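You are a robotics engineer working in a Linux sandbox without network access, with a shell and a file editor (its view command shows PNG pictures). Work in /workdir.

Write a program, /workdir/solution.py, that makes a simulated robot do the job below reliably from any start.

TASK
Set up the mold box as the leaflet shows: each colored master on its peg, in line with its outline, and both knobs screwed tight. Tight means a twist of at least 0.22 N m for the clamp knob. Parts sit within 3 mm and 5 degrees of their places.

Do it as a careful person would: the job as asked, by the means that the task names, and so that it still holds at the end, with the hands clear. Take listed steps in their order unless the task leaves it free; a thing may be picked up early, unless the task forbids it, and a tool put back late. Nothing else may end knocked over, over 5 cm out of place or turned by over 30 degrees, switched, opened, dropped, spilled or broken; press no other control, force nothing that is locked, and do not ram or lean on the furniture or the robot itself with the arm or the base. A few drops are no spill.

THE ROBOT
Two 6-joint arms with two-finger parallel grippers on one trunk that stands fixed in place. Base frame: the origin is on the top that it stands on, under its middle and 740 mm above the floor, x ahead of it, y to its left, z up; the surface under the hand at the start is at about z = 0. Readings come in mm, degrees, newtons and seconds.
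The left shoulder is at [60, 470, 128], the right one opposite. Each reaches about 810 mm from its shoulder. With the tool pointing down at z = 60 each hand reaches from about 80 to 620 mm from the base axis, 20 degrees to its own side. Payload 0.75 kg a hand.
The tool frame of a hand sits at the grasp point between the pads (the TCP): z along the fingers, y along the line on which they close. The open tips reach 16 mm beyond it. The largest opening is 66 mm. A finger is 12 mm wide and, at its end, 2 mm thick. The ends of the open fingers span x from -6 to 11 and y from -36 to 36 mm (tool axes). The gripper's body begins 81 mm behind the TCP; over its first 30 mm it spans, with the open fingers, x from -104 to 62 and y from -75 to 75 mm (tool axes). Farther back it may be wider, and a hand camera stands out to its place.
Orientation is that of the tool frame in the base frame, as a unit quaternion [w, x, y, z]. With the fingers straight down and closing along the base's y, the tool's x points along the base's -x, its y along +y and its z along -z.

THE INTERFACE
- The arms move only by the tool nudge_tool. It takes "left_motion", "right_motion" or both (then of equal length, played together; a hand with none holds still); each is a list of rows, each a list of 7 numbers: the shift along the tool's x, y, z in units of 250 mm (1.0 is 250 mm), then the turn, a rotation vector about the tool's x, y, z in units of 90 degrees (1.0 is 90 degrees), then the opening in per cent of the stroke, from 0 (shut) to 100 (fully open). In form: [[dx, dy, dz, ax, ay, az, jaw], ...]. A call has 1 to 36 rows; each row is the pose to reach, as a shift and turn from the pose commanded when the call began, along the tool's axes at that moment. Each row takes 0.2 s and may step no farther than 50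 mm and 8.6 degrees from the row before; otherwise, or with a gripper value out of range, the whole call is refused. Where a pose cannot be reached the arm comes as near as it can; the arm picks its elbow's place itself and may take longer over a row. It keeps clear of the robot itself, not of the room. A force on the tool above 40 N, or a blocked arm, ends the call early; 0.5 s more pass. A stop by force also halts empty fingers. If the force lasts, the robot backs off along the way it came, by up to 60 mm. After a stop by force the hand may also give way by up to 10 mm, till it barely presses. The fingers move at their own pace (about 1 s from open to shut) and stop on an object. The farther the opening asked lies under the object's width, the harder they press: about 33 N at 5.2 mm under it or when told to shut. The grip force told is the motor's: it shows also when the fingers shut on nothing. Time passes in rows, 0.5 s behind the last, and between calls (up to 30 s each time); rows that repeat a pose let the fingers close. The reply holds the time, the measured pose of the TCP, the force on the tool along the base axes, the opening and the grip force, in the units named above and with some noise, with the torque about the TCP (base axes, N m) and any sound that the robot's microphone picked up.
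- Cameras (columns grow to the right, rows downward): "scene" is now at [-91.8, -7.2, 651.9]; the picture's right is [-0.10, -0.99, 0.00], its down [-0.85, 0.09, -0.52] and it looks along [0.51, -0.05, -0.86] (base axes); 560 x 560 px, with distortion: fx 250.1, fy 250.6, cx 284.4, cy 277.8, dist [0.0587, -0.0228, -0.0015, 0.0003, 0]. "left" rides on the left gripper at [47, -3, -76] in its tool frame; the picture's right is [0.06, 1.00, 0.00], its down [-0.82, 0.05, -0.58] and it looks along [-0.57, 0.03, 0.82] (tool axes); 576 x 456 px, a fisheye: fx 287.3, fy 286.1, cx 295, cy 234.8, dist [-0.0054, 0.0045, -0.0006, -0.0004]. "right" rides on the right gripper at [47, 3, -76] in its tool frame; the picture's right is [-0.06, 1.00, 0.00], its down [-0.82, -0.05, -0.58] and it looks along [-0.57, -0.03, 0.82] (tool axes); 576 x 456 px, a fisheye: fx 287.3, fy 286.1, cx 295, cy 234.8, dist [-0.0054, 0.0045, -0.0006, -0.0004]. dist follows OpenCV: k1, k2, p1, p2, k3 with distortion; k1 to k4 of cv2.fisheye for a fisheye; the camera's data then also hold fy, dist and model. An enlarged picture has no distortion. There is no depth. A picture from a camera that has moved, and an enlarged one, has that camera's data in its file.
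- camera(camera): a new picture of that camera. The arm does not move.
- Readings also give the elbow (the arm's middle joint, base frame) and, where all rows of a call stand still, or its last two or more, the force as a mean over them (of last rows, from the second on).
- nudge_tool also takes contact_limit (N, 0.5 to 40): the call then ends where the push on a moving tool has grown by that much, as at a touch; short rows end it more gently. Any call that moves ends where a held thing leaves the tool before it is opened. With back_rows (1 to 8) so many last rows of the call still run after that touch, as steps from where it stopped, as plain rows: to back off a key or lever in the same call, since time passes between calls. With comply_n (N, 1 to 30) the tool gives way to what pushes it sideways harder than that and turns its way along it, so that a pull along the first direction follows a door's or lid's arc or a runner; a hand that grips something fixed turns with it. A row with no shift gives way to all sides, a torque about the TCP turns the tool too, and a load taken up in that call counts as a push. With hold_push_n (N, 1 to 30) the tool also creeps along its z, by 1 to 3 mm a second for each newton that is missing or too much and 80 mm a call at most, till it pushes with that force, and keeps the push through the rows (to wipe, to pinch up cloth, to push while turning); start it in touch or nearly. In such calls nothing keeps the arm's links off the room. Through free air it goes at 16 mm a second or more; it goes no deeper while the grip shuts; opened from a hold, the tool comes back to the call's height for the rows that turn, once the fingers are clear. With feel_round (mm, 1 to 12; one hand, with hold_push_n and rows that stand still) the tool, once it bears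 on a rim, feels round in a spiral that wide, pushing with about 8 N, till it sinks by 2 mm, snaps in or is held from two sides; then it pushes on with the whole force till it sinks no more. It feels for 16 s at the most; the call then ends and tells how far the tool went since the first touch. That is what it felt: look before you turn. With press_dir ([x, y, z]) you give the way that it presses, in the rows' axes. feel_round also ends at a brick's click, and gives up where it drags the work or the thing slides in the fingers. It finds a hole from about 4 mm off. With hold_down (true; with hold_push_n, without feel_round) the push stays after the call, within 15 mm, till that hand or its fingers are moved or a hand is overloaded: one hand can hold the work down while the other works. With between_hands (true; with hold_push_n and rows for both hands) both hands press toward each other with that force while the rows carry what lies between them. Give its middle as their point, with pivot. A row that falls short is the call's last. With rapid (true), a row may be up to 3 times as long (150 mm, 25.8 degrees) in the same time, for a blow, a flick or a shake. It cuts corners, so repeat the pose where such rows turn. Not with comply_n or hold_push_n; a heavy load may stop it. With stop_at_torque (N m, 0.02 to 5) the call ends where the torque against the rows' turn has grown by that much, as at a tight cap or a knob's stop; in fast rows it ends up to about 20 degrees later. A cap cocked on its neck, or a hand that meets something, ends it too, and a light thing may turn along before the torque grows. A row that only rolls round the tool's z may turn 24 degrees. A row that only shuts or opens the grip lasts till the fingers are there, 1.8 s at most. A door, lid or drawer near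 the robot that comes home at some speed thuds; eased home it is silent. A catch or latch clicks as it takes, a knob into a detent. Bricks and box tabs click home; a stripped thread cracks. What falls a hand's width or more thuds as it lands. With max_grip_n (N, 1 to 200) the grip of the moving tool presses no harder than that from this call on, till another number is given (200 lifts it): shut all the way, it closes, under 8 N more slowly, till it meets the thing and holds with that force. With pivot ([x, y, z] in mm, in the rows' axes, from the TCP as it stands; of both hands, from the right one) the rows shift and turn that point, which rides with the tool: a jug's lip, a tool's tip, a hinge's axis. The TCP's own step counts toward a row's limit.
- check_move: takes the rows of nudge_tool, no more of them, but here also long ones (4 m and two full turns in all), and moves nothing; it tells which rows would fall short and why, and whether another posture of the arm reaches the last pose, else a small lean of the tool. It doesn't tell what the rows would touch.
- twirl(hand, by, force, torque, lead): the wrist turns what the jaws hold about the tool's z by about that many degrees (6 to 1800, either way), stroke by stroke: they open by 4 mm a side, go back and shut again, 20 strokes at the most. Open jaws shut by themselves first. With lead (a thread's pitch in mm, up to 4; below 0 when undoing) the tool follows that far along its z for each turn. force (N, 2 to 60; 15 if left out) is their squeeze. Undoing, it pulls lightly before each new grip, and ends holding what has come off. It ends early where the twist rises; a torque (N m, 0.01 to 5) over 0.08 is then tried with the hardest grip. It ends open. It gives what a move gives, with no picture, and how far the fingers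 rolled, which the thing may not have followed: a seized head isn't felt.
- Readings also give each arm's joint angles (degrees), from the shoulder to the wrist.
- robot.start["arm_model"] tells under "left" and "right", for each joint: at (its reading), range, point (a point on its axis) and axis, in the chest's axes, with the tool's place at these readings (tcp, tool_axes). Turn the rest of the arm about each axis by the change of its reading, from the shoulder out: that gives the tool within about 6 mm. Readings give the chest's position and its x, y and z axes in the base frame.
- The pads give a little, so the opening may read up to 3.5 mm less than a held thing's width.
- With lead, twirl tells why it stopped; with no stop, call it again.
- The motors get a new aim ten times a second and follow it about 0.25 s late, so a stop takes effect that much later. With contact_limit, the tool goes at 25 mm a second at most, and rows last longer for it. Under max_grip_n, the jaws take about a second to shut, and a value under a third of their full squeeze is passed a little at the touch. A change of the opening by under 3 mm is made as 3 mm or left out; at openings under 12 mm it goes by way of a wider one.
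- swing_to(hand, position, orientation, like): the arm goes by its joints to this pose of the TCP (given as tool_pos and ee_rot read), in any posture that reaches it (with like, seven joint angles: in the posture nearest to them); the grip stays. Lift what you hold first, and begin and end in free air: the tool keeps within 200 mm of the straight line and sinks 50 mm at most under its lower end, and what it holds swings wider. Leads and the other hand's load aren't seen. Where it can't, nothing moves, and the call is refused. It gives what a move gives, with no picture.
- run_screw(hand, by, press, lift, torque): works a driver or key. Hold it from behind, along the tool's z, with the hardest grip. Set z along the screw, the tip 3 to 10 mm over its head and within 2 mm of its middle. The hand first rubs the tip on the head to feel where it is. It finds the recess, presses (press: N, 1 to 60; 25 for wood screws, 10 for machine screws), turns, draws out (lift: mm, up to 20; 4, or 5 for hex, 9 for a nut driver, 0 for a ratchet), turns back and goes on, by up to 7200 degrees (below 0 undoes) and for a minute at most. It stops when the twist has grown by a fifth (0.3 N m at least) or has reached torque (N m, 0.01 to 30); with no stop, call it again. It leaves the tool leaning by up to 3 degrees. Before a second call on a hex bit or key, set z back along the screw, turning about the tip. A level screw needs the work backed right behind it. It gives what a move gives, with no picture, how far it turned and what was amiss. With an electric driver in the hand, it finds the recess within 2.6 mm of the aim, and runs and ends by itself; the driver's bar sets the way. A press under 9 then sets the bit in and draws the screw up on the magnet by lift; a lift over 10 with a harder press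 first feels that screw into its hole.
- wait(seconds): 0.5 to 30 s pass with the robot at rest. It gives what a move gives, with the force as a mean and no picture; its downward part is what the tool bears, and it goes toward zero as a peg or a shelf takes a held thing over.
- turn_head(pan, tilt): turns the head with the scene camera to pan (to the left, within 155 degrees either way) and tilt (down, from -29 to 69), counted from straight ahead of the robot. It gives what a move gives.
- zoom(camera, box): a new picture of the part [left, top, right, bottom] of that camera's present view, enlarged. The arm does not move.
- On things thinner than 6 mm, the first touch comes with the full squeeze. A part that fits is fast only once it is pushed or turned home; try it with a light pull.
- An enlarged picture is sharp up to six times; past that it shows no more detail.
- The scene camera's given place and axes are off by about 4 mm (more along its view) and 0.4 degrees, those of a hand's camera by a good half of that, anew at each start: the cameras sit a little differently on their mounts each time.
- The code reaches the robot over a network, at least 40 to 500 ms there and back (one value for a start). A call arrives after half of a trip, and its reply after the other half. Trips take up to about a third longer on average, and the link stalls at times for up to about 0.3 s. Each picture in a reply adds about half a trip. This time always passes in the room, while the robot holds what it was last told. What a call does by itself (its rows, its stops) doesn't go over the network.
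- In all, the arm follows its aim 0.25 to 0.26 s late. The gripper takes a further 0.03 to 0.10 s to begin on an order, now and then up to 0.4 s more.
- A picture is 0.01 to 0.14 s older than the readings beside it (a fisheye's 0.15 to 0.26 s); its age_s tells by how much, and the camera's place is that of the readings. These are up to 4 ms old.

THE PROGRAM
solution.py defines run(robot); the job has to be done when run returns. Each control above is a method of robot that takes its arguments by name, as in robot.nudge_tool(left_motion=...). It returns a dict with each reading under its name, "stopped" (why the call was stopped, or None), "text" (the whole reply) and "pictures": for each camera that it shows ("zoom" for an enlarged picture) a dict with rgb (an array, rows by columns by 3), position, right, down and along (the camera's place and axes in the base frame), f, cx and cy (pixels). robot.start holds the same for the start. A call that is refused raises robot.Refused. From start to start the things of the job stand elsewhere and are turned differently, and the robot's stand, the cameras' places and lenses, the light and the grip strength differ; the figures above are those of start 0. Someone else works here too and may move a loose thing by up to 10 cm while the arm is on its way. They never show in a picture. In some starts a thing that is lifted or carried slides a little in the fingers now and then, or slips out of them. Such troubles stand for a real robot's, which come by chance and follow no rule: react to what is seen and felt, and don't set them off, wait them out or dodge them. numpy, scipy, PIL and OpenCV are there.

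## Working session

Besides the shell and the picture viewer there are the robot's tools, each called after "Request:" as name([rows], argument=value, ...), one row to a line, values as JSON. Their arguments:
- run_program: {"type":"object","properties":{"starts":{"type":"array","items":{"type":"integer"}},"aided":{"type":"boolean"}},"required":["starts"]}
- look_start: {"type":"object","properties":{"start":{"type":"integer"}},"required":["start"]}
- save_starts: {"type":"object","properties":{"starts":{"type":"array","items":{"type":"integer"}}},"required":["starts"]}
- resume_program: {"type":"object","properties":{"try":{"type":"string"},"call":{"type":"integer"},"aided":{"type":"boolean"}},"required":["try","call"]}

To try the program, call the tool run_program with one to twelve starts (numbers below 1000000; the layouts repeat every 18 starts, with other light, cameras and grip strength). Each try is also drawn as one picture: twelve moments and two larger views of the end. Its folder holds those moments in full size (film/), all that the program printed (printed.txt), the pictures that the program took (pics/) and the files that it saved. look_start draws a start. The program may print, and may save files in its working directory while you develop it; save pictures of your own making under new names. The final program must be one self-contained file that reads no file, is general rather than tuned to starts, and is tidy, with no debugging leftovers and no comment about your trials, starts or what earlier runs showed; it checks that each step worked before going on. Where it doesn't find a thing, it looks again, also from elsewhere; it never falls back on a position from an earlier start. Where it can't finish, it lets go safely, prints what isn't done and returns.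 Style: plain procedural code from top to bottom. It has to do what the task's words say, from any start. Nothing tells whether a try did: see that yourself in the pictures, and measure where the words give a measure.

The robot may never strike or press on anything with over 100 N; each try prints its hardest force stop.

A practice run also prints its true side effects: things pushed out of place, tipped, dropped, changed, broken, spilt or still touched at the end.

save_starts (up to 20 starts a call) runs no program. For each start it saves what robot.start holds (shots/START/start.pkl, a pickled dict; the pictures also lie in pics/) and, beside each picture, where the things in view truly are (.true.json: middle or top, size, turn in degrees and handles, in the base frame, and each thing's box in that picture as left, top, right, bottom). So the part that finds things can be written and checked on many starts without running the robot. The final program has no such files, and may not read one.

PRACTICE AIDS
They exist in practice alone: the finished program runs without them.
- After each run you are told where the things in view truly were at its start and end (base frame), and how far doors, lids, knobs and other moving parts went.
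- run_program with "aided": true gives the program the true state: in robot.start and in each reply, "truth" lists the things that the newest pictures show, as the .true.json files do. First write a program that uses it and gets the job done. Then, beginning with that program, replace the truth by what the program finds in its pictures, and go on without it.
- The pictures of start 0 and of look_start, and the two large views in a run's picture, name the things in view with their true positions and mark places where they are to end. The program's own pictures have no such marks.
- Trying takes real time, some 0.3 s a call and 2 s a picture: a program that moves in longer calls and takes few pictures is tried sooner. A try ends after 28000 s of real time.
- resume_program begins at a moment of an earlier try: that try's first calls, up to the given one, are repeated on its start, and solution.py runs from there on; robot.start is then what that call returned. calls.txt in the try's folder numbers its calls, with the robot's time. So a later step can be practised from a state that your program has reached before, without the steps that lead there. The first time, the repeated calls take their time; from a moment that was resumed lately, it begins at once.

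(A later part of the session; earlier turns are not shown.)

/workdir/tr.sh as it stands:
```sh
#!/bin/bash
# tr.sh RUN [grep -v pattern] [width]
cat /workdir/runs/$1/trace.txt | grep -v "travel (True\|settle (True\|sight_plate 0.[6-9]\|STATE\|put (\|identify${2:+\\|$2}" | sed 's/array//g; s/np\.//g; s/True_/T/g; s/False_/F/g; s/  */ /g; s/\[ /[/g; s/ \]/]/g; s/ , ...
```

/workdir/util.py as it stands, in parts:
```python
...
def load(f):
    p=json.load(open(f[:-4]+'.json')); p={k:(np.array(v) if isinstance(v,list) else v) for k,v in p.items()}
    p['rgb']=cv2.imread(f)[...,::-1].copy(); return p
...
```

View /workdir/pics/a.png

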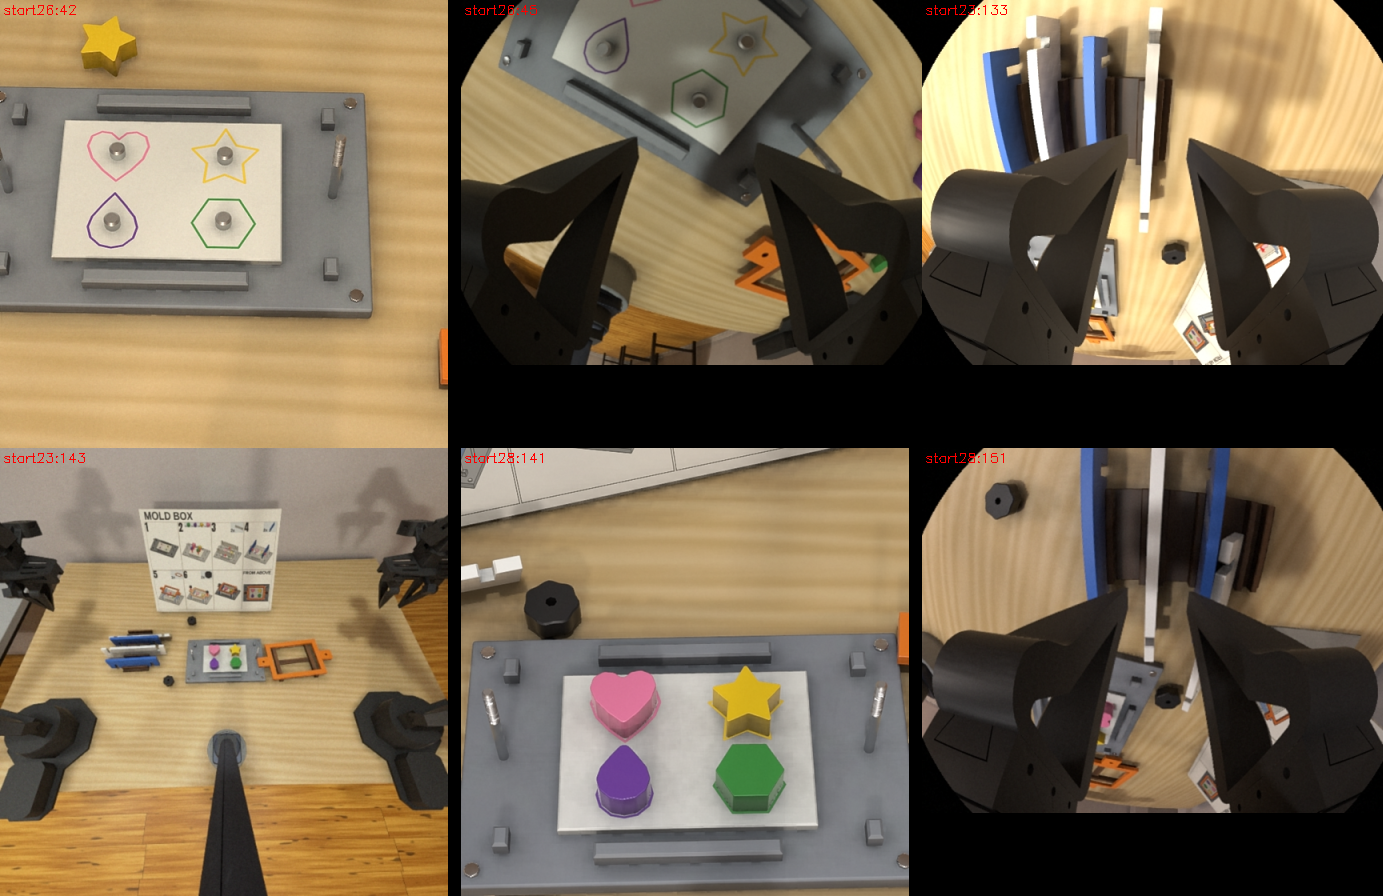

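```bash
cd /workdir; python - <<'E'
import glob,re,pickle,numpy as np
for d in sorted(glob.glob('runs/020*')):
    L=open(d+'/trace.txt').read().split('\n'); out=[]; want=None
    for l in L:
        if ' pick (' in l and 'True' in l[:45]: want=l.split("'")[1]
        if want and 'sight_load' in l:
            v=re.findall(r'-?\d+\.\d*',l.split('sight_load')[1]); v=[float(x) for x in v]
            out.append('%s %.1f:%.0f/%.0f'%(want[:2],v[0],np.linalg.norm(v[1:4]),np.linalg.norm(v[4:7]))); want=None
    s,G=pickle.load(open(d+'/log.pkl','rb'))
    g=[r['left_grip_force'] for n,a,r in G if n=='nudge_tool' and 5<r['left_width']<9]
    print(d[-2:],' '.join(out[:11]),'grip %.0f'%np.median(g) if g else '')
E
./tr.sh 020_start27 "sight_load 0.[0-3]" | awk -F'[][]' '$2>=108 && $2<=172' | grep -v "push 3\|push 4" | awk '!/sight_load/ || !seen[$1]++' | cut -c1-90
```

```text
20 he 1.0:1/1 dr 0.6:2/1 st 0.6:0/1 he 0.5:1/1 he 0.5:0/1 he 0.5:1/0 lo 0.8:1/0 lo 0.6:2/0 sh 0.7:1/0 sh 0.8:1/0 fr 0.6:1/0 grip 33
21 he 0.9:2/1 dr 0.8:2/2 st 1.0:1/3 he 0.5:1/0 lo 0.7:2/3 lo 0.2:4/0 grip 21
22 he 1.0:1/1 dr 0.5:1/1 st 1.0:0/1 he 0.3:1/1 lo 0.8:1/0 lo 0.6:1/0 sh 0.8:2/1 sh 0.8:1/0 fr 0.5:2/0 grip 22
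23 he 0.9:1/1 dr 0.7:1/0 st 0.9:1/4 he 0.6:1/0 grip 33
24 he 0.9:1/0 dr 0.7:1/1 st 0.7:1/2 he 0.5:2/5 lo 0.8:2/0 lo 0.6:1/0 grip 33
25 he 1.0:2/0 
26  grip 33
27 he 0.9:1/0 dr 0.7:1/1 st 1.0:1/2 he 0.5:1/0 he 0.5:1/1 he 0.5:1/1 he 0.6:2/1 he 0.8:3/3 he 0.6:2/2 he 0.6:2/3 
28 he 0.7:1/0 dr 0.9:1/0 st 1.0:1/1 he 0.7:1/1 lo 0.4:5/0 lo 0.4:1/1 lo 0.4:1/0 lo 0.3:2/1 grip 33
29 he 0.9:1/1 dr 1.0:1/17 st 1.0:0/1 he 0.6:0/1 lo 0.8:3/2 lo 0.6:1/0 grip 33
30 he 0.4:1/0 dr 0.9:1/0 st 0.6:1/2 he 0.7:1/2 lo 0.8:1/1 lo 0.6:1/0 sh 0.6:0/1 sh 0.8:1/0 fr 0.6:1/1 grip 33
31 he 1.0:1/0 dr 0.9:1/1 st 1.0:1/3 he 0.9:2/0 lo 0.8:1/1 lo 0.6:1/0 sh 0.6:2/0 sh 0.9:2/1 fr 0.6:2/0 grip 33
[108] fit#95 sight_load 0.45 29 [0.9 0.9 0.3 0. 0. 0.5]
[113] fit#111 sight_load 0.70 43 [3. -0.1 -5.7 -0.1 3.6 -1.1]
[117] fit#119 sight_load 0.78 54 [-0. 0.1 -0.1 -0. 0.2 0.3]
[121] push 11 [-0.2 -0.2 6.5 0. -0. -0.1] F [-0.6 -2.1 0.2] w 36.0
[122] push 10 [1.5 2.5 3.9 0.8 -0.2 0.1] F [2.5 5.6 8.5] w 36.0
[123] push 5 [1.6 1.3 3.9 1.1 -0.6 0.1] F [-3.2 -9.3 2.5] w 36.0
[125] press_home (True, ([3.5, -0.8, 2.5, 0.2, -0.1, -0.3])) 
[128] fit#121 check_seat 0.89 70 [-4.6 0.9 1.4 -0.5 -1.4 2.1]
[128] check_seat ('heart', False, ([-1.1, 0.2, 4., -0.3, -1.5, 1.8])) 
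[130] find_near_seat ('heart', True) 
[130] look_again ('heart', True) 
[132] fit#126 sight_thing 0.74 45 [2.5 0.7 -4.2 -0.2 0.2 -0.4]
[136] pick ('heart', True, ('left', 0.8, 'lean', 0, 'toolyaw', 0, 18, ([261.3, 40.1, 18., 
[138] fit#128 sight_load 0.48 31 [-0.6 0.9 0.6 -0.3 -0.4 -1.]
[141] fit#140 sight_load 0.78 42 [0.1 -0. 0.3 -0. -0.2 -0.1]
[142] push 11 [-1.9 -0.2 8.2 -0.1 0.3 -0.3] F [-0.8 0.6 4.9] w 36.0
[143] push 9 [-1.9 -0.3 7.8 -0.6 -0.1 -0.4] F [-5.2 9.6 12.2] w 36.0
[149] press_home (F, ([-2.2, -0.3, 7., -0.3, 0., -0.5])) 
[152] fit#142 sight_load 0.69 29 [0.2 -0.1 -0. 0. 0. 0.1]
[157] fit#154 sight_load 0.86 49 [0.1 0.1 -0.1 -0.1 0.1 -0.1]
[162] push 11 [-0.6 -1.6 5.7 -0.3 0.2 0.1] F [2. -4. 1.1] w 36.0
[163] push 11 [0.7 -3.6 5.5 -1.1 -0.3 0.1] F [1.7 -0.3 11.9] w 36.0
[166] push 9 [3.5 0.5 -1. -0.4 -0.4 0.4] F [0.5 1.8 4.1] w 36.0
[167] push 5 [3.4 0.6 -1. -0.6 -0.4 0.1] F [2.2 -1.9 5.6] w 36.0
[167] press_home (True, ([3.4, 0.6, -1., -0.6, -0.4, 0.1])) 
[170] fit#156 check_seat 0.94 73 [-4.3 -0.7 4.7 0.6 -1.5 0.1]
[170] check_seat ('heart', False, ([-0.9, -0.1, 3.7, 0., -1.9, 0.2])) 
[172] find_near_seat ('heart', True) 
[172] look_again ('heart', True) 
```

```bash
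cd /workdir; ls; wc -l src/*; cat build.sh; cat src/a_head.py src/b_shapes.py src/c_vision.py
```

```text
PP.pkl
__pycache__
_main.py
build.sh
dev0.py
embed.py
empty.py
geo.py
grab.py
kin.py
m.py
main1.py
main2.py
main3.py
main3_knobs.py
mont.py
pic.py
pics
plateobs.pkl
plates.pkl
plot.py
pobs.pkl
refit.py
replay.py
runs
shots
solution.py
src
src_old
start0
summ.py
t1.py
t10.py
t11.py
t12.py
t13.py
t14.py
t15.py
t16.py
t17.py
t18.py
t19.py
t2.py
t20.py
t21.py
t22.py
t23.py
t24.py
t3.py
t4.py
t5.py
t6.py
t7.py
t8.py
t9.py
tr.sh
util.py
   69 src/a_head.py
  220 src/b_shapes.py
  201 src/c_vision.py
  190 src/d_arms.py
  174 src/e_look.py
  154 src/f_plan.py
  302 src/g_job.py
   96 src/h_knobs.py
   97 src/i_run.py
   80 src/z_dev.py
 1583 total
#!/bin/bash
cd /workdir; cat src/[a-y]_*.py src/z_dev.py $1 > solution.py; python -m py_compile solution.py
import cv2
import numpy as np
from scipy.ndimage import gaussian_filter1d
from scipy.spatial import ConvexHull
from scipy.spatial.transform import Rotation


# ---------------------------------------------------------------- poses (4 x 4, mm)

def pose(R=None, p=(0, 0, 0)):
    T = np.eye(4)
    T[:3, 3] = p
    if R is not None:
        T[:3, :3] = R
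    return T


def turn(vector):
    return cv2.Rodrigues(np.array(vector, float))[0]


def turn_of(R):
    return Rotation.from_matrix(R[:3, :3]).as_rotvec()


def flat(x=0.0, y=0.0, z=0.0, yaw=0.0):
    return pose(turn([0, 0, np.radians(yaw)]), (x, y, z))


def inv(T):
    return pose(T[:3, :3].T, -T[:3, :3].T @ T[:3, 3])


def moved(T, points):
    return np.asarray(points, float) @ T[:3, :3].T + T[:3, 3]


def raised(T, height):
    return flat(z=height) @ T


def yaw_of(T):
    return np.degrees(np.arctan2(T[1, 0], T[0, 0]))


def tilt_of(T):
    return np.degrees(np.arccos(np.clip(T[2, 2], -1, 1)))


def wrap(angle, period=360.0):
    return (angle + period / 2) % period - period / 2


def gap(T, goal):
    """Shift and turn (base axes, about T's origin) that take T to the goal."""
    return np.r_[goal[:3, 3] - T[:3, 3], turn_of(goal[:3, :3] @ T[:3, :3].T)]


def stepped(T, step):
    return pose(turn(step[3:]) @ T[:3, :3], T[:3, 3] + step[:3])


def length(v):
    return float(np.linalg.norm(v))


def unit(v):
    return v / (np.linalg.norm(v, axis=-1, keepdims=True) + 1e-12)


# ---------------------------------------------------------------- shapes of the things

COLOURS = {
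    "table": (190, 165, 115), "plate": (115, 122, 128), "floor": (205, 208, 200),
    "long wall": (210, 210, 203), "short wall": (50, 100, 195), "frame": (210, 110, 30),
    "wood": (75, 52, 40), "knob": (50, 50, 52), "heart": (215, 115, 150), "star": (205, 170, 30),
    "drop": (100, 55, 150), "hexagon": (45, 125, 55), "paper": (190, 190, 180), "hole": (20, 18, 18),
    "unknown": (np.nan,) * 3,
}
PEGS = {"hexagon": (34, -25), "drop": (-34, -27), "star": (34, 22), "heart": (-34, 24)}
STUDS = (-102.2, 102.2)
PLATE_LEVEL = 2.0


def ring(radius, n, start=0.0):
    a = np.radians(start + np.arange(n) * 360 / n)
    return np.c_[np.cos(a), np.sin(a)] * np.reshape(radius, (-1, 1))


def rectangle(x0, x1, y0, y1):
    return np.array([(x0, y0), (x1, y0), (x1, y1), (x0, y1)], float)


def mirrored(half):
    """A closed outline from its right half, listed from the bottom to the top."""
    half = np.array(half, float)
    return np.vstack([half, half[-2:0:-1] * (-1, 1)])


def at_height(outline, z):
    return np.c_[outline, np.full(len(outline), float(z))]


def new_body():
    return {"solids": [], "edges": [], "inks": []}


def add_solid(body, points, colour):
    planes = np.unique(ConvexHull(points).equations.round(5), axis=0)
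    body["solids"].append((planes, np.array(COLOURS[colour], float), np.array(points, float)))


def add_block(body, outline, z0, z1, colour):
    add_solid(body, np.vstack([at_height(outline, z0), at_height(outline, z1)]), colour)


def add_edges(body, starts, ends, ink="unknown"):
    """Edges to fit; with an ink they are printed lines."""
    body["edges"] += list(zip(starts, ends))
    body["inks"] += [COLOURS[ink]] * len(starts)


def add_loop(body, points, ink="unknown"):
    add_edges(body, points, np.roll(points, -1, axis=0), ink)


def add_prism_edges(body, one, other):
    add_loop(body, one)
    add_loop(body, other)
    add_edges(body, one, other)

def add_bar(body, one, other, colour):
    add_solid(body, np.vstack([one, other]), colour)
    add_prism_edges(body, one, other)


OUTLINES = {
    "hexagon": ring(18.5, 6),
    "drop": mirrored([(0, -15.6), (6.8, -14.1), (12.5, -9.0), (14.5, -1.9), (12.3, 5.6), (0, 21.3)]),
    "star": ring([11.55, 20.85] * 5, 10, 54),
    "heart": mirrored([(0, -18.9), (8.6, -11.3), (15.5, -3.1), (18.5, 5.6), (16.4, 12.7), (10.5, 15.9),
                       (4.7, 15.0), (0, 10.6)]),
    "knob": ring([15.55, 16.25, 17.0, 16.25] * 7, 28, 13.1),
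}


def plate_body():
    body = new_body()
    for outline, z0, z1, colour in ((rectangle(-125, 125, -80, 80), 0, 10, "plate"),
                                    (rectangle(-70, 70, -50, 50), 10, 16, "floor")):
        add_bar(body, at_height(outline, z0), at_height(outline, z1), colour)
    for side in (1, -1):
        rail = rectangle(59 * side, 68.1 * side, 10, 19.2)
        add_bar(body, *(np.c_[np.full(4, x), rail] for x in (-50, 50)), "plate")
        for end in (1, -1):
            stop = rectangle(95.9 * end, 104.2 * end, 48.7 * side, 60.1 * side)
            add_bar(body, at_height(stop, 10), at_height(stop, 19.1), "plate")
    for x in STUDS:
        add_block(body, ring(3.3, 6) + (x, 0), 10, 77, "unknown")
    for kind, peg in PEGS.items():
        add_loop(body, at_height(OUTLINES[kind] * 1.05 + peg, 17.1), kind)
        add_block(body, ring(5.3, 6) + peg, 16, 25, "unknown")
    return body


def prism_body(kind, z0, z1, sectors):
    body, outline = new_body(), OUTLINES[kind]
    for part in np.array_split(np.arange(len(outline)), sectors):
        piece = outline[np.append(part, part[-1] + 1) % len(outline)]
        add_block(body, np.vstack([piece, (0, 0)]), z0, z1, kind)
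    add_loop(body, at_height(outline, z1))
    return body


def knob_body():
    """A lobed head on a hub, with a hole through both."""
    body = prism_body("knob", 6, 18.7, 7)
    add_loop(body, at_height(OUTLINES["knob"], 6))
    add_block(body, ring(10, 8), 0, 6, "knob")
    add_block(body, ring(3.4, 7, 38.8), 18, 18.8, "hole")
    add_loop(body, at_height(ring(3.4, 7, 38.8), 18.8))
    return body


def wall_body(kind, half, back, slot_end, open_side):
    """A wall along x; its two slots reach from the open side's height to slot_end."""
    body, inner, outer = new_body(), half - 25, half - 16
    for x0, x1, z in ((-half, -outer, open_side), (-inner, inner, open_side), (outer, half, open_side),
                      (-half, half, slot_end)):
        add_block(body, rectangle(x0, x1, -4, 4), back, z, kind)
    face = np.array([(half, back), (half, open_side), (outer, open_side), (outer, slot_end),
                     (inner, slot_end), (inner, open_side)], float)
    face = np.vstack([face, face[::-1] * (-1, 1)])
    add_prism_edges(body, *(np.insert(face, 1, y, axis=1) for y in (-4, 4)))
    return body


def frame_body():
    body = new_body()
    for side in (1, -1):
        add_block(body, rectangle(-84.4, 84.4, 50.4 * side, 64.4 * side), 0, 8, "frame")
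        add_block(body, rectangle(70.4 * side, 84.4 * side, -64.4, 64.4), 0, 8, "frame")
        add_block(body, rectangle(70.4 * side, 119.5 * side, -16, 16), 0, 8, "frame")
    end = np.array([(84.4, -64.4), (84.4, -16), (119.5, -16), (119.5, 16), (84.4, 16), (84.4, 64.4)])
    for outline in (np.vstack([end, -end]), rectangle(-70.4, 70.4, -50.4, 50.4)):
        add_prism_edges(body, at_height(outline, 0), at_height(outline, 8))
    return body


def blocks_body(blocks, colour):
    body = new_body()
    for *sides, z0, z1 in blocks:
        add_block(body, rectangle(*sides), z0, z1, colour)
    return body


def leaflet_body():
    """The leaning sheet; the origin is the middle of its lower edge, y points behind it."""
    body = new_body()
    sheet = np.array([(-210, 0, 2), (210, 0, 2), (210, 136, 265), (-210, 136, 265)], float)
    add_solid(body, np.vstack([sheet, sheet + (0, 4, -2)]), "paper")
    low = np.vstack([sheet[3] * 0.35 + sheet[0] * 0.65, sheet[:2], sheet[2] * 0.35 + sheet[1] * 0.65])
    add_edges(body, low[:-1], low[1:])
    return body


def mast_body():
    body = new_body()
    add_block(body, ring(48, 8), 0, 15, "unknown")
    add_solid(body, np.vstack([at_height(ring(28, 8), 0), at_height(ring(28, 8) - (110, 0), 560)]), "unknown")
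    return body


def gripper_body(opening, margin=0.0, housing=True):
    """Fingers and housing in the tool frame."""
    body = blocks_body([(-104, 62, -75, 75, -111, -81), (-55, 75, -45, 45, -200, -111)] if housing else [], "unknown")
    for side in (1, -1):
        cuts = [at_height(rectangle(x0 - margin, x1 + margin, side * (opening - margin) / 2,
                                    side * (opening / 2 + thick + margin)), z + margin)
                for x0, x1, thick, z in ((-1, 9.5, 2, 16), (-18, 22, 12, -31), (-25, 29, 28, -46), (-28, 29, 40, -81))]
        add_solid(body, np.vstack(cuts[:2]), "unknown")
        add_solid(body, np.vstack(cuts[1:]), "unknown")
    return body


def joined(parts):
    """One body made of several (body, pose)."""
    whole = new_body()
    for body, T in parts:
        whole["solids"] += [(planes @ inv(T), colour, moved(T, points)) for planes, colour, points in body["solids"]]
        whole["edges"] += [tuple(moved(T, edge)) for edge in body["edges"]]
        whole["inks"] += body["inks"]
    return whole


def corners(body):
    return np.vstack([points for _, _, points in body["solids"]])


def skin(body, spacing=9.0):
    """Points spread along the edges and diagonals of the body's faces."""
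    spread = []
    for _, _, points in body["solids"]:
        triangles = ConvexHull(points).simplices
        for a, b in points[np.unique(np.sort(np.stack([triangles, np.roll(triangles, 1, 1)], -1).reshape(-1, 2)), axis=0)]:
            spread.append(np.linspace(a, b, 2 + int(length(b - a) / spacing)))
    spread = np.vstack(spread)
    return spread[np.unique(np.round(spread / 3), axis=0, return_index=True)[1]]


def distance(body, T, points):
    """About how far the nearest of the points is from the body; below zero inside it."""
    local = moved(inv(T), points)
    return min((local @ planes[:, :3].T + planes[:, 3]).max(1).min() for planes, _, _ in body["solids"])


BODIES = {
    "plate": plate_body(), "frame": frame_body(), "leaflet": leaflet_body(), "mast": mast_body(),
    "arm foot": blocks_body([(-230, 105, -105, 105, 0, 25), (-65, 65, -65, 65, 0, 175)], "unknown"),
    "hexagon": prism_body("hexagon", 0, 18, 1), "drop": prism_body("drop", 0, 18, 1),
    "star": prism_body("star", 0, 18, 5), "heart": prism_body("heart", 0, 18, 2), "knob": knob_body(),
    "long wall": wall_body("long wall", 95, 0, 22, 45), "short wall": wall_body("short wall", 75, 45, 23, 0),
    "rack": blocks_body([(-40, 40, -81, 81, 0, 6)] + [(-40, 40, y - 10, y + 10, 0, 18) for y in (-63, -21, 21, 63)],
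                        "wood"),
    "rest": blocks_body([(-62, -50, -68, 68, 0, 14), (50, 62, -68, 68, 0, 14), (-56, 56, -8, 8, 0, 6)], "wood"),
}
SYMMETRY = {"hexagon": 6, "drop": 1, "star": 5, "heart": 1, "knob": 7, "long wall": 2, "short wall": 2, "frame": 2}



# ---------------------------------------------------------------- pictures and edge fitting

def tone(rgb):
    """Brightness and two hue values on a log scale, so that a shadow changes only the first."""
    return np.log(rgb + 6.0) @ np.array([[0.33, 0.33, 0.33], [0.71, -0.71, 0.0], [0.41, 0.41, -0.82]]).T


def camera_pose(picture):
    axes = np.c_[picture["right"], picture["down"], picture["along"]]
    return pose(Rotation.from_matrix(axes).as_matrix(), picture["position"])


def make_view(picture, at, cover=()):
    """A picture with its camera's pose; cover lists (body, pose) of what hides things in it alone."""
    return dict(picture, at=at, image=picture["rgb"].astype(np.float32), cover=list(cover))


def project(view, points):
    x, y, z = np.moveaxis(moved(inv(view["at"]), points), -1, 0)
    k = view.get("dist", np.zeros(5))
    if view.get("model") == "fisheye":
        r = np.hypot(x, y) + 1e-9
        a = np.arctan2(r, z)
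        s = a * (1 + k[0] * a ** 2 + k[1] * a ** 4 + k[2] * a ** 6 + k[3] * a ** 8) / r
        x, y = x * s, y * s
    else:
        x, y = x / np.maximum(z, 1), y / np.maximum(z, 1)
        r2 = np.minimum(x * x + y * y, 3)
        s = 1 + k[0] * r2 + k[1] * r2 ** 2 + k[4] * r2 ** 3
        x, y = (x * s + 2 * k[2] * x * y + k[3] * (r2 + 2 * x * x),
                y * s + k[2] * (r2 + 2 * y * y) + 2 * k[3] * x * y)
    return np.stack([view["f"] * x + view["cx"], view.get("fy", view["f"]) * y + view["cy"]], -1)


def cast(origin, targets, bodies):
    """For rays through the targets: how far along they first hit a body, and the colour expected there."""
    rays = targets - origin
    reach = np.full(len(rays), np.inf)
    colour = np.tile(np.array(COLOURS["table"], float), (len(rays), 1))
    for body, T in bodies:
        start, ways = moved(inv(T), origin), rays @ T[:3, :3]
        for planes, paint, _ in body["solids"]:
            slope = ways @ planes[:, :3].T
            t = -(planes[:, :3] @ start + planes[:, 3]) / np.where(np.abs(slope) < 1e-9, 1e-9, slope)
            entry = np.where(slope < 0, t, -np.inf)
            enter, leave = entry.max(1), np.where(slope >= 0, t, np.inf).min(1)
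            hit = (enter < leave) & (enter > 0) & (enter < reach)
            face = planes[entry[hit].argmax(1), :3]
            light = 0.62 + 0.38 * np.clip(face @ T[2, :3], 0, 1)[:, None]
            gloss = 0.7 * (1 + np.sum(face * unit(ways[hit]), 1))[:, None] ** 3
            reach[hit], colour[hit] = enter[hit], paint * light * (1 - gloss) + gloss * np.array([135, 128, 112])
    return reach, colour


def edge_points(view, body, T, others):
    """Points on the body's edges that this view should show, with the colours on their two sides."""
    ends = np.array(body["edges"])
    seen = project(view, moved(T, ends))
    size = np.linalg.norm(seen[:, 1] - seen[:, 0], axis=1)
    count = np.where(size < 3, 0, np.clip(size // (3 if size.sum() < 700 else 5), 1, 60)).astype(int)
    edge = np.repeat(np.arange(len(ends)), count)
    part = (np.arange(len(edge)) - np.repeat(np.cumsum(count) - count, count) + 0.5) / count[edge]
    way = ends[edge, 1] - ends[edge, 0]
    local = ends[edge, 0] + way * part[:, None]
    point, way, eye = moved(T, local), unit(way @ T[:3, :3].T), view["at"][:3, 3]
    far = np.linalg.norm(point - eye, axis=1)
    aside = unit(np.cross(point - eye, way)) * (far / view["f"])[:, None]
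    pixel = project(view, point)
    along = unit(project(view, point + 0.1 * way) - pixel)
    normal = np.c_[-along[:, 1], along[:, 0]]
    aside /= np.sum((project(view, point + aside) - pixel) * normal, axis=1, keepdims=True) + 1e-9
    rows, columns = view["image"].shape[:2]
    keep = (pixel > 4).all(1) & (pixel < (columns - 5, rows - 5)).all(1)
    if view.get("model") == "fisheye":
        keep &= np.hypot(pixel[:, 0] - view["cx"], pixel[:, 1] - view["cy"]) < 0.52 * columns
    rays = np.concatenate([point + aside * k for k in (0, -1.0, -3.2, 1.0, 3.2)])
    reach, colour = cast(eye, rays, [(body, T)] + list(others) + view["cover"])
    colour = colour.reshape(5, -1, 3)
    ink = np.array(body["inks"], float)[edge]
    printed = ~np.isnan(ink[:, 0])
    low, high = np.where(printed[:, None], ink, colour[1]), colour[3]
    with np.errstate(invalid="ignore"):
        keep &= (1 - reach[:len(edge)]) * far < 0.4
        keep &= (np.abs(colour[1] - colour[2]).max(1) < 12) & (np.abs(colour[3] - colour[4]).max(1) < 12)
        keep &= np.linalg.norm((tone(high) - tone(low)) * (0.8, 1, 1), axis=1) > 0.12
        keep &= np.abs(high - low).max(1) > 18
    found = dict(edge=edge, part=part, local=local, pixel=pixel, normal=normal, low=low, high=high, printed=printed)
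    return {name: values[keep] for name, values in found.items()}


def colours_at(image, pixels):
    pixels = pixels.astype(np.float32)
    return cv2.remap(image, pixels[..., 0], pixels[..., 1], cv2.INTER_LINEAR, borderMode=cv2.BORDER_REPLICATE)


def likeness(points, low, high):
    """0 to 1: how well the colours seen on the two sides (points by trials) match the expected ones."""
    seen_low, seen_high = tone(low), tone(high)
    want_low, want_high = tone(points["low"])[:, None], tone(points["high"])[:, None]
    seen, want = seen_high - seen_low, want_high - want_low
    weights = np.ones(want.shape)
    weights[..., 0] = 0.8 / (1 + np.sum(want[..., 1:] ** 2, -1) / 0.3 ** 2)
    seen, want = seen * weights, want * weights
    strength = np.clip(np.sum(seen * want, -1) / np.sum(want * want, -1) / 0.4, 0, 1)
    agreement = np.clip(np.sum(unit(seen) * unit(want), -1), 0, 1) ** 2
    off = 0
    for seen, want in ((seen_low, want_low), (seen_high, want_high)):
        colourful = np.linalg.norm(want[..., 1:], axis=-1)
        off = off + np.sum((seen - want)[..., 1:] ** 2, -1) / (0.3 + 0.4 * colourful) ** 2
        off = off + (np.maximum(np.abs(seen[..., 0] - want[..., 0] + 0.3) - 0.8, 0) / 0.3) ** 2
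    return strength * agreement * np.exp(-off / 2)


def best_shift(view, points, T, reach, turns):
    """Slides and turns the body in the level plane, up to reach mm; gives the best match and its pose."""
    some = {name: values[::max(1, len(values) // 180)] for name, values in points.items()}
    image = cv2.GaussianBlur(view["image"], (0, 0), 1.3)
    point = moved(T, some["local"])
    middle, side = point.mean(0), 3.5 * some["normal"][:, None]
    step = max(2.8 * np.median(np.linalg.norm(point - view["at"][:3, 3], axis=1)) / view["f"], reach / 18)
    steps = np.arange(-np.ceil(reach / step), np.ceil(reach / step) + 1) * step
    shifts = np.stack(np.meshgrid(steps, steps, [0]), -1).reshape(-1, 3)
    printed, best = some["printed"][:, None, None], (-1, T)
    for angle in turns:
        spin = flat(*middle, angle) @ flat(*-middle)
        tried = project(view, moved(spin, point)[:, None] + shifts)
        before, on, after = (colours_at(image, tried + side * k) for k in (-1, 0, 1))
        score = likeness(some, np.where(printed, on, before), np.where(printed, (before + after) / 2, after)).mean(0)
        score *= 1 - 0.05 * np.sum(shifts ** 2, 1) / reach ** 2
        if score.max() > best[0]:
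            best = (score.max(), flat(*shifts[score.argmax()]) @ spin @ T)
    return best


def find_edges(view, points, reach):
    """Across each expected edge: the places of the edges in the picture, and how like the expected one each is."""
    t = np.arange(-reach - 4, reach + 5.0)
    normal = points["normal"][:, None]
    across = points["pixel"][:, None] + t[:, None] * normal
    along = normal[..., ::-1] * (1, -1)
    profile = sum(colours_at(view["image"], across + along * k) for k in (-1.3, 0, 1.3)) / 3
    sharp, soft = (gaussian_filter1d(profile, s, axis=1, mode="nearest") for s in (0.6, 1.2))
    printed = points["printed"][:, None, None]

    def by(values, k):
        return np.roll(values, -k, axis=1)

    low = np.where(printed, sharp, by(sharp, -2))
    high = np.where(printed, (by(sharp, -4) + by(sharp, 4)) / 2, by(sharp, 2))
    line = np.sum(((by(soft, -3) + by(soft, 3)) / 2 - soft) * unit(points["high"] - points["low"])[:, None], -1)
    answer = np.where(printed[..., 0], line, np.linalg.norm(by(sharp, 1) - by(sharp, -1), axis=-1))
    before, after = by(answer, -1), by(answer, 1)
    peak = (answer > before) & (answer >= after) & (answer > 2) & (np.abs(t) <= reach)
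    place = t + np.clip((after - before) / np.maximum(2 * (2 * answer - before - after), 1e-6), -0.5, 0.5)
    return place, np.where(peak, likeness(points, low, high), 0)


def edge_slopes(view, points, T):
    """How far each point lies across its edge from where it was expected, and how the pose changes that."""
    point = moved(T, points["local"])
    pixel = project(view, point)
    slope = np.stack([np.sum((project(view, point + d) - pixel) * points["normal"], 1) / 0.05
                      for d in np.eye(3) * 0.05], 1)
    return np.sum((pixel - points["pixel"]) * points["normal"], 1), np.c_[slope, np.cross(point - T[:3, 3], slope)]


def belief(shift, angle, axes=np.eye(4)):
    """Information matrix for a pose known to so many mm and degrees (one value, or one for each of the axes)."""
    both = np.kron(np.eye(2), axes[:3, :3])
    return both @ np.diag(1 / np.r_[np.ones(3) * shift, np.ones(3) * np.radians(angle)] ** 2) @ both.T


def fit(views, body, guess, known, others=(), reach=7, search=0, turns=(0,)):
    """Fits the body's pose to the edges in the views, from a guess with the information matrix known.

    Gives the pose, the share of the expected edge points that were found, their number and the information."""
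    T, share, number, information = guess, 0.0, 0, known
    if search:
        points = edge_points(views[0], body, T, others)
        if len(points["edge"]) < 12:
            return {"at": T, "share": 0.0, "number": 0, "known": known}
        T = best_shift(views[0], points, T, search, turns)[1]
    for span, widths in ((reach, np.geomspace(reach / 2, 1.2, 5)), (3, (1.5, 1.0, 0.8, 0.8))):
        seen = [(view, edge_points(view, body, T, others)) for view in views]
        seen = [(view, points, *find_edges(view, points, span)) for view, points in seen if len(points["edge"])]
        for width in widths:
            information, pull, number, expected = known.copy(), known @ gap(T, guess), 0, 1e-9
            for view, points, place, like in seen:
                off, slopes = edge_slopes(view, points, T)
                miss = place - off[:, None]
                weight = like * np.exp(-(miss / width) ** 2 / 2)
                pick = np.arange(len(off)), weight.argmax(1)
                weighted = slopes.T * weight[pick] / max(width, 1.0) ** 2
                information += weighted @ slopes
                pull += weighted @ miss[pick]
                number += int(np.sum((like[pick] > 0.2) & (np.abs(miss[pick]) < 1.3)))
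                expected += len(off)
            T, share = stepped(T, np.linalg.solve(information, pull)), number / expected
    return {"at": T, "share": share, "number": number, "known": information}
```

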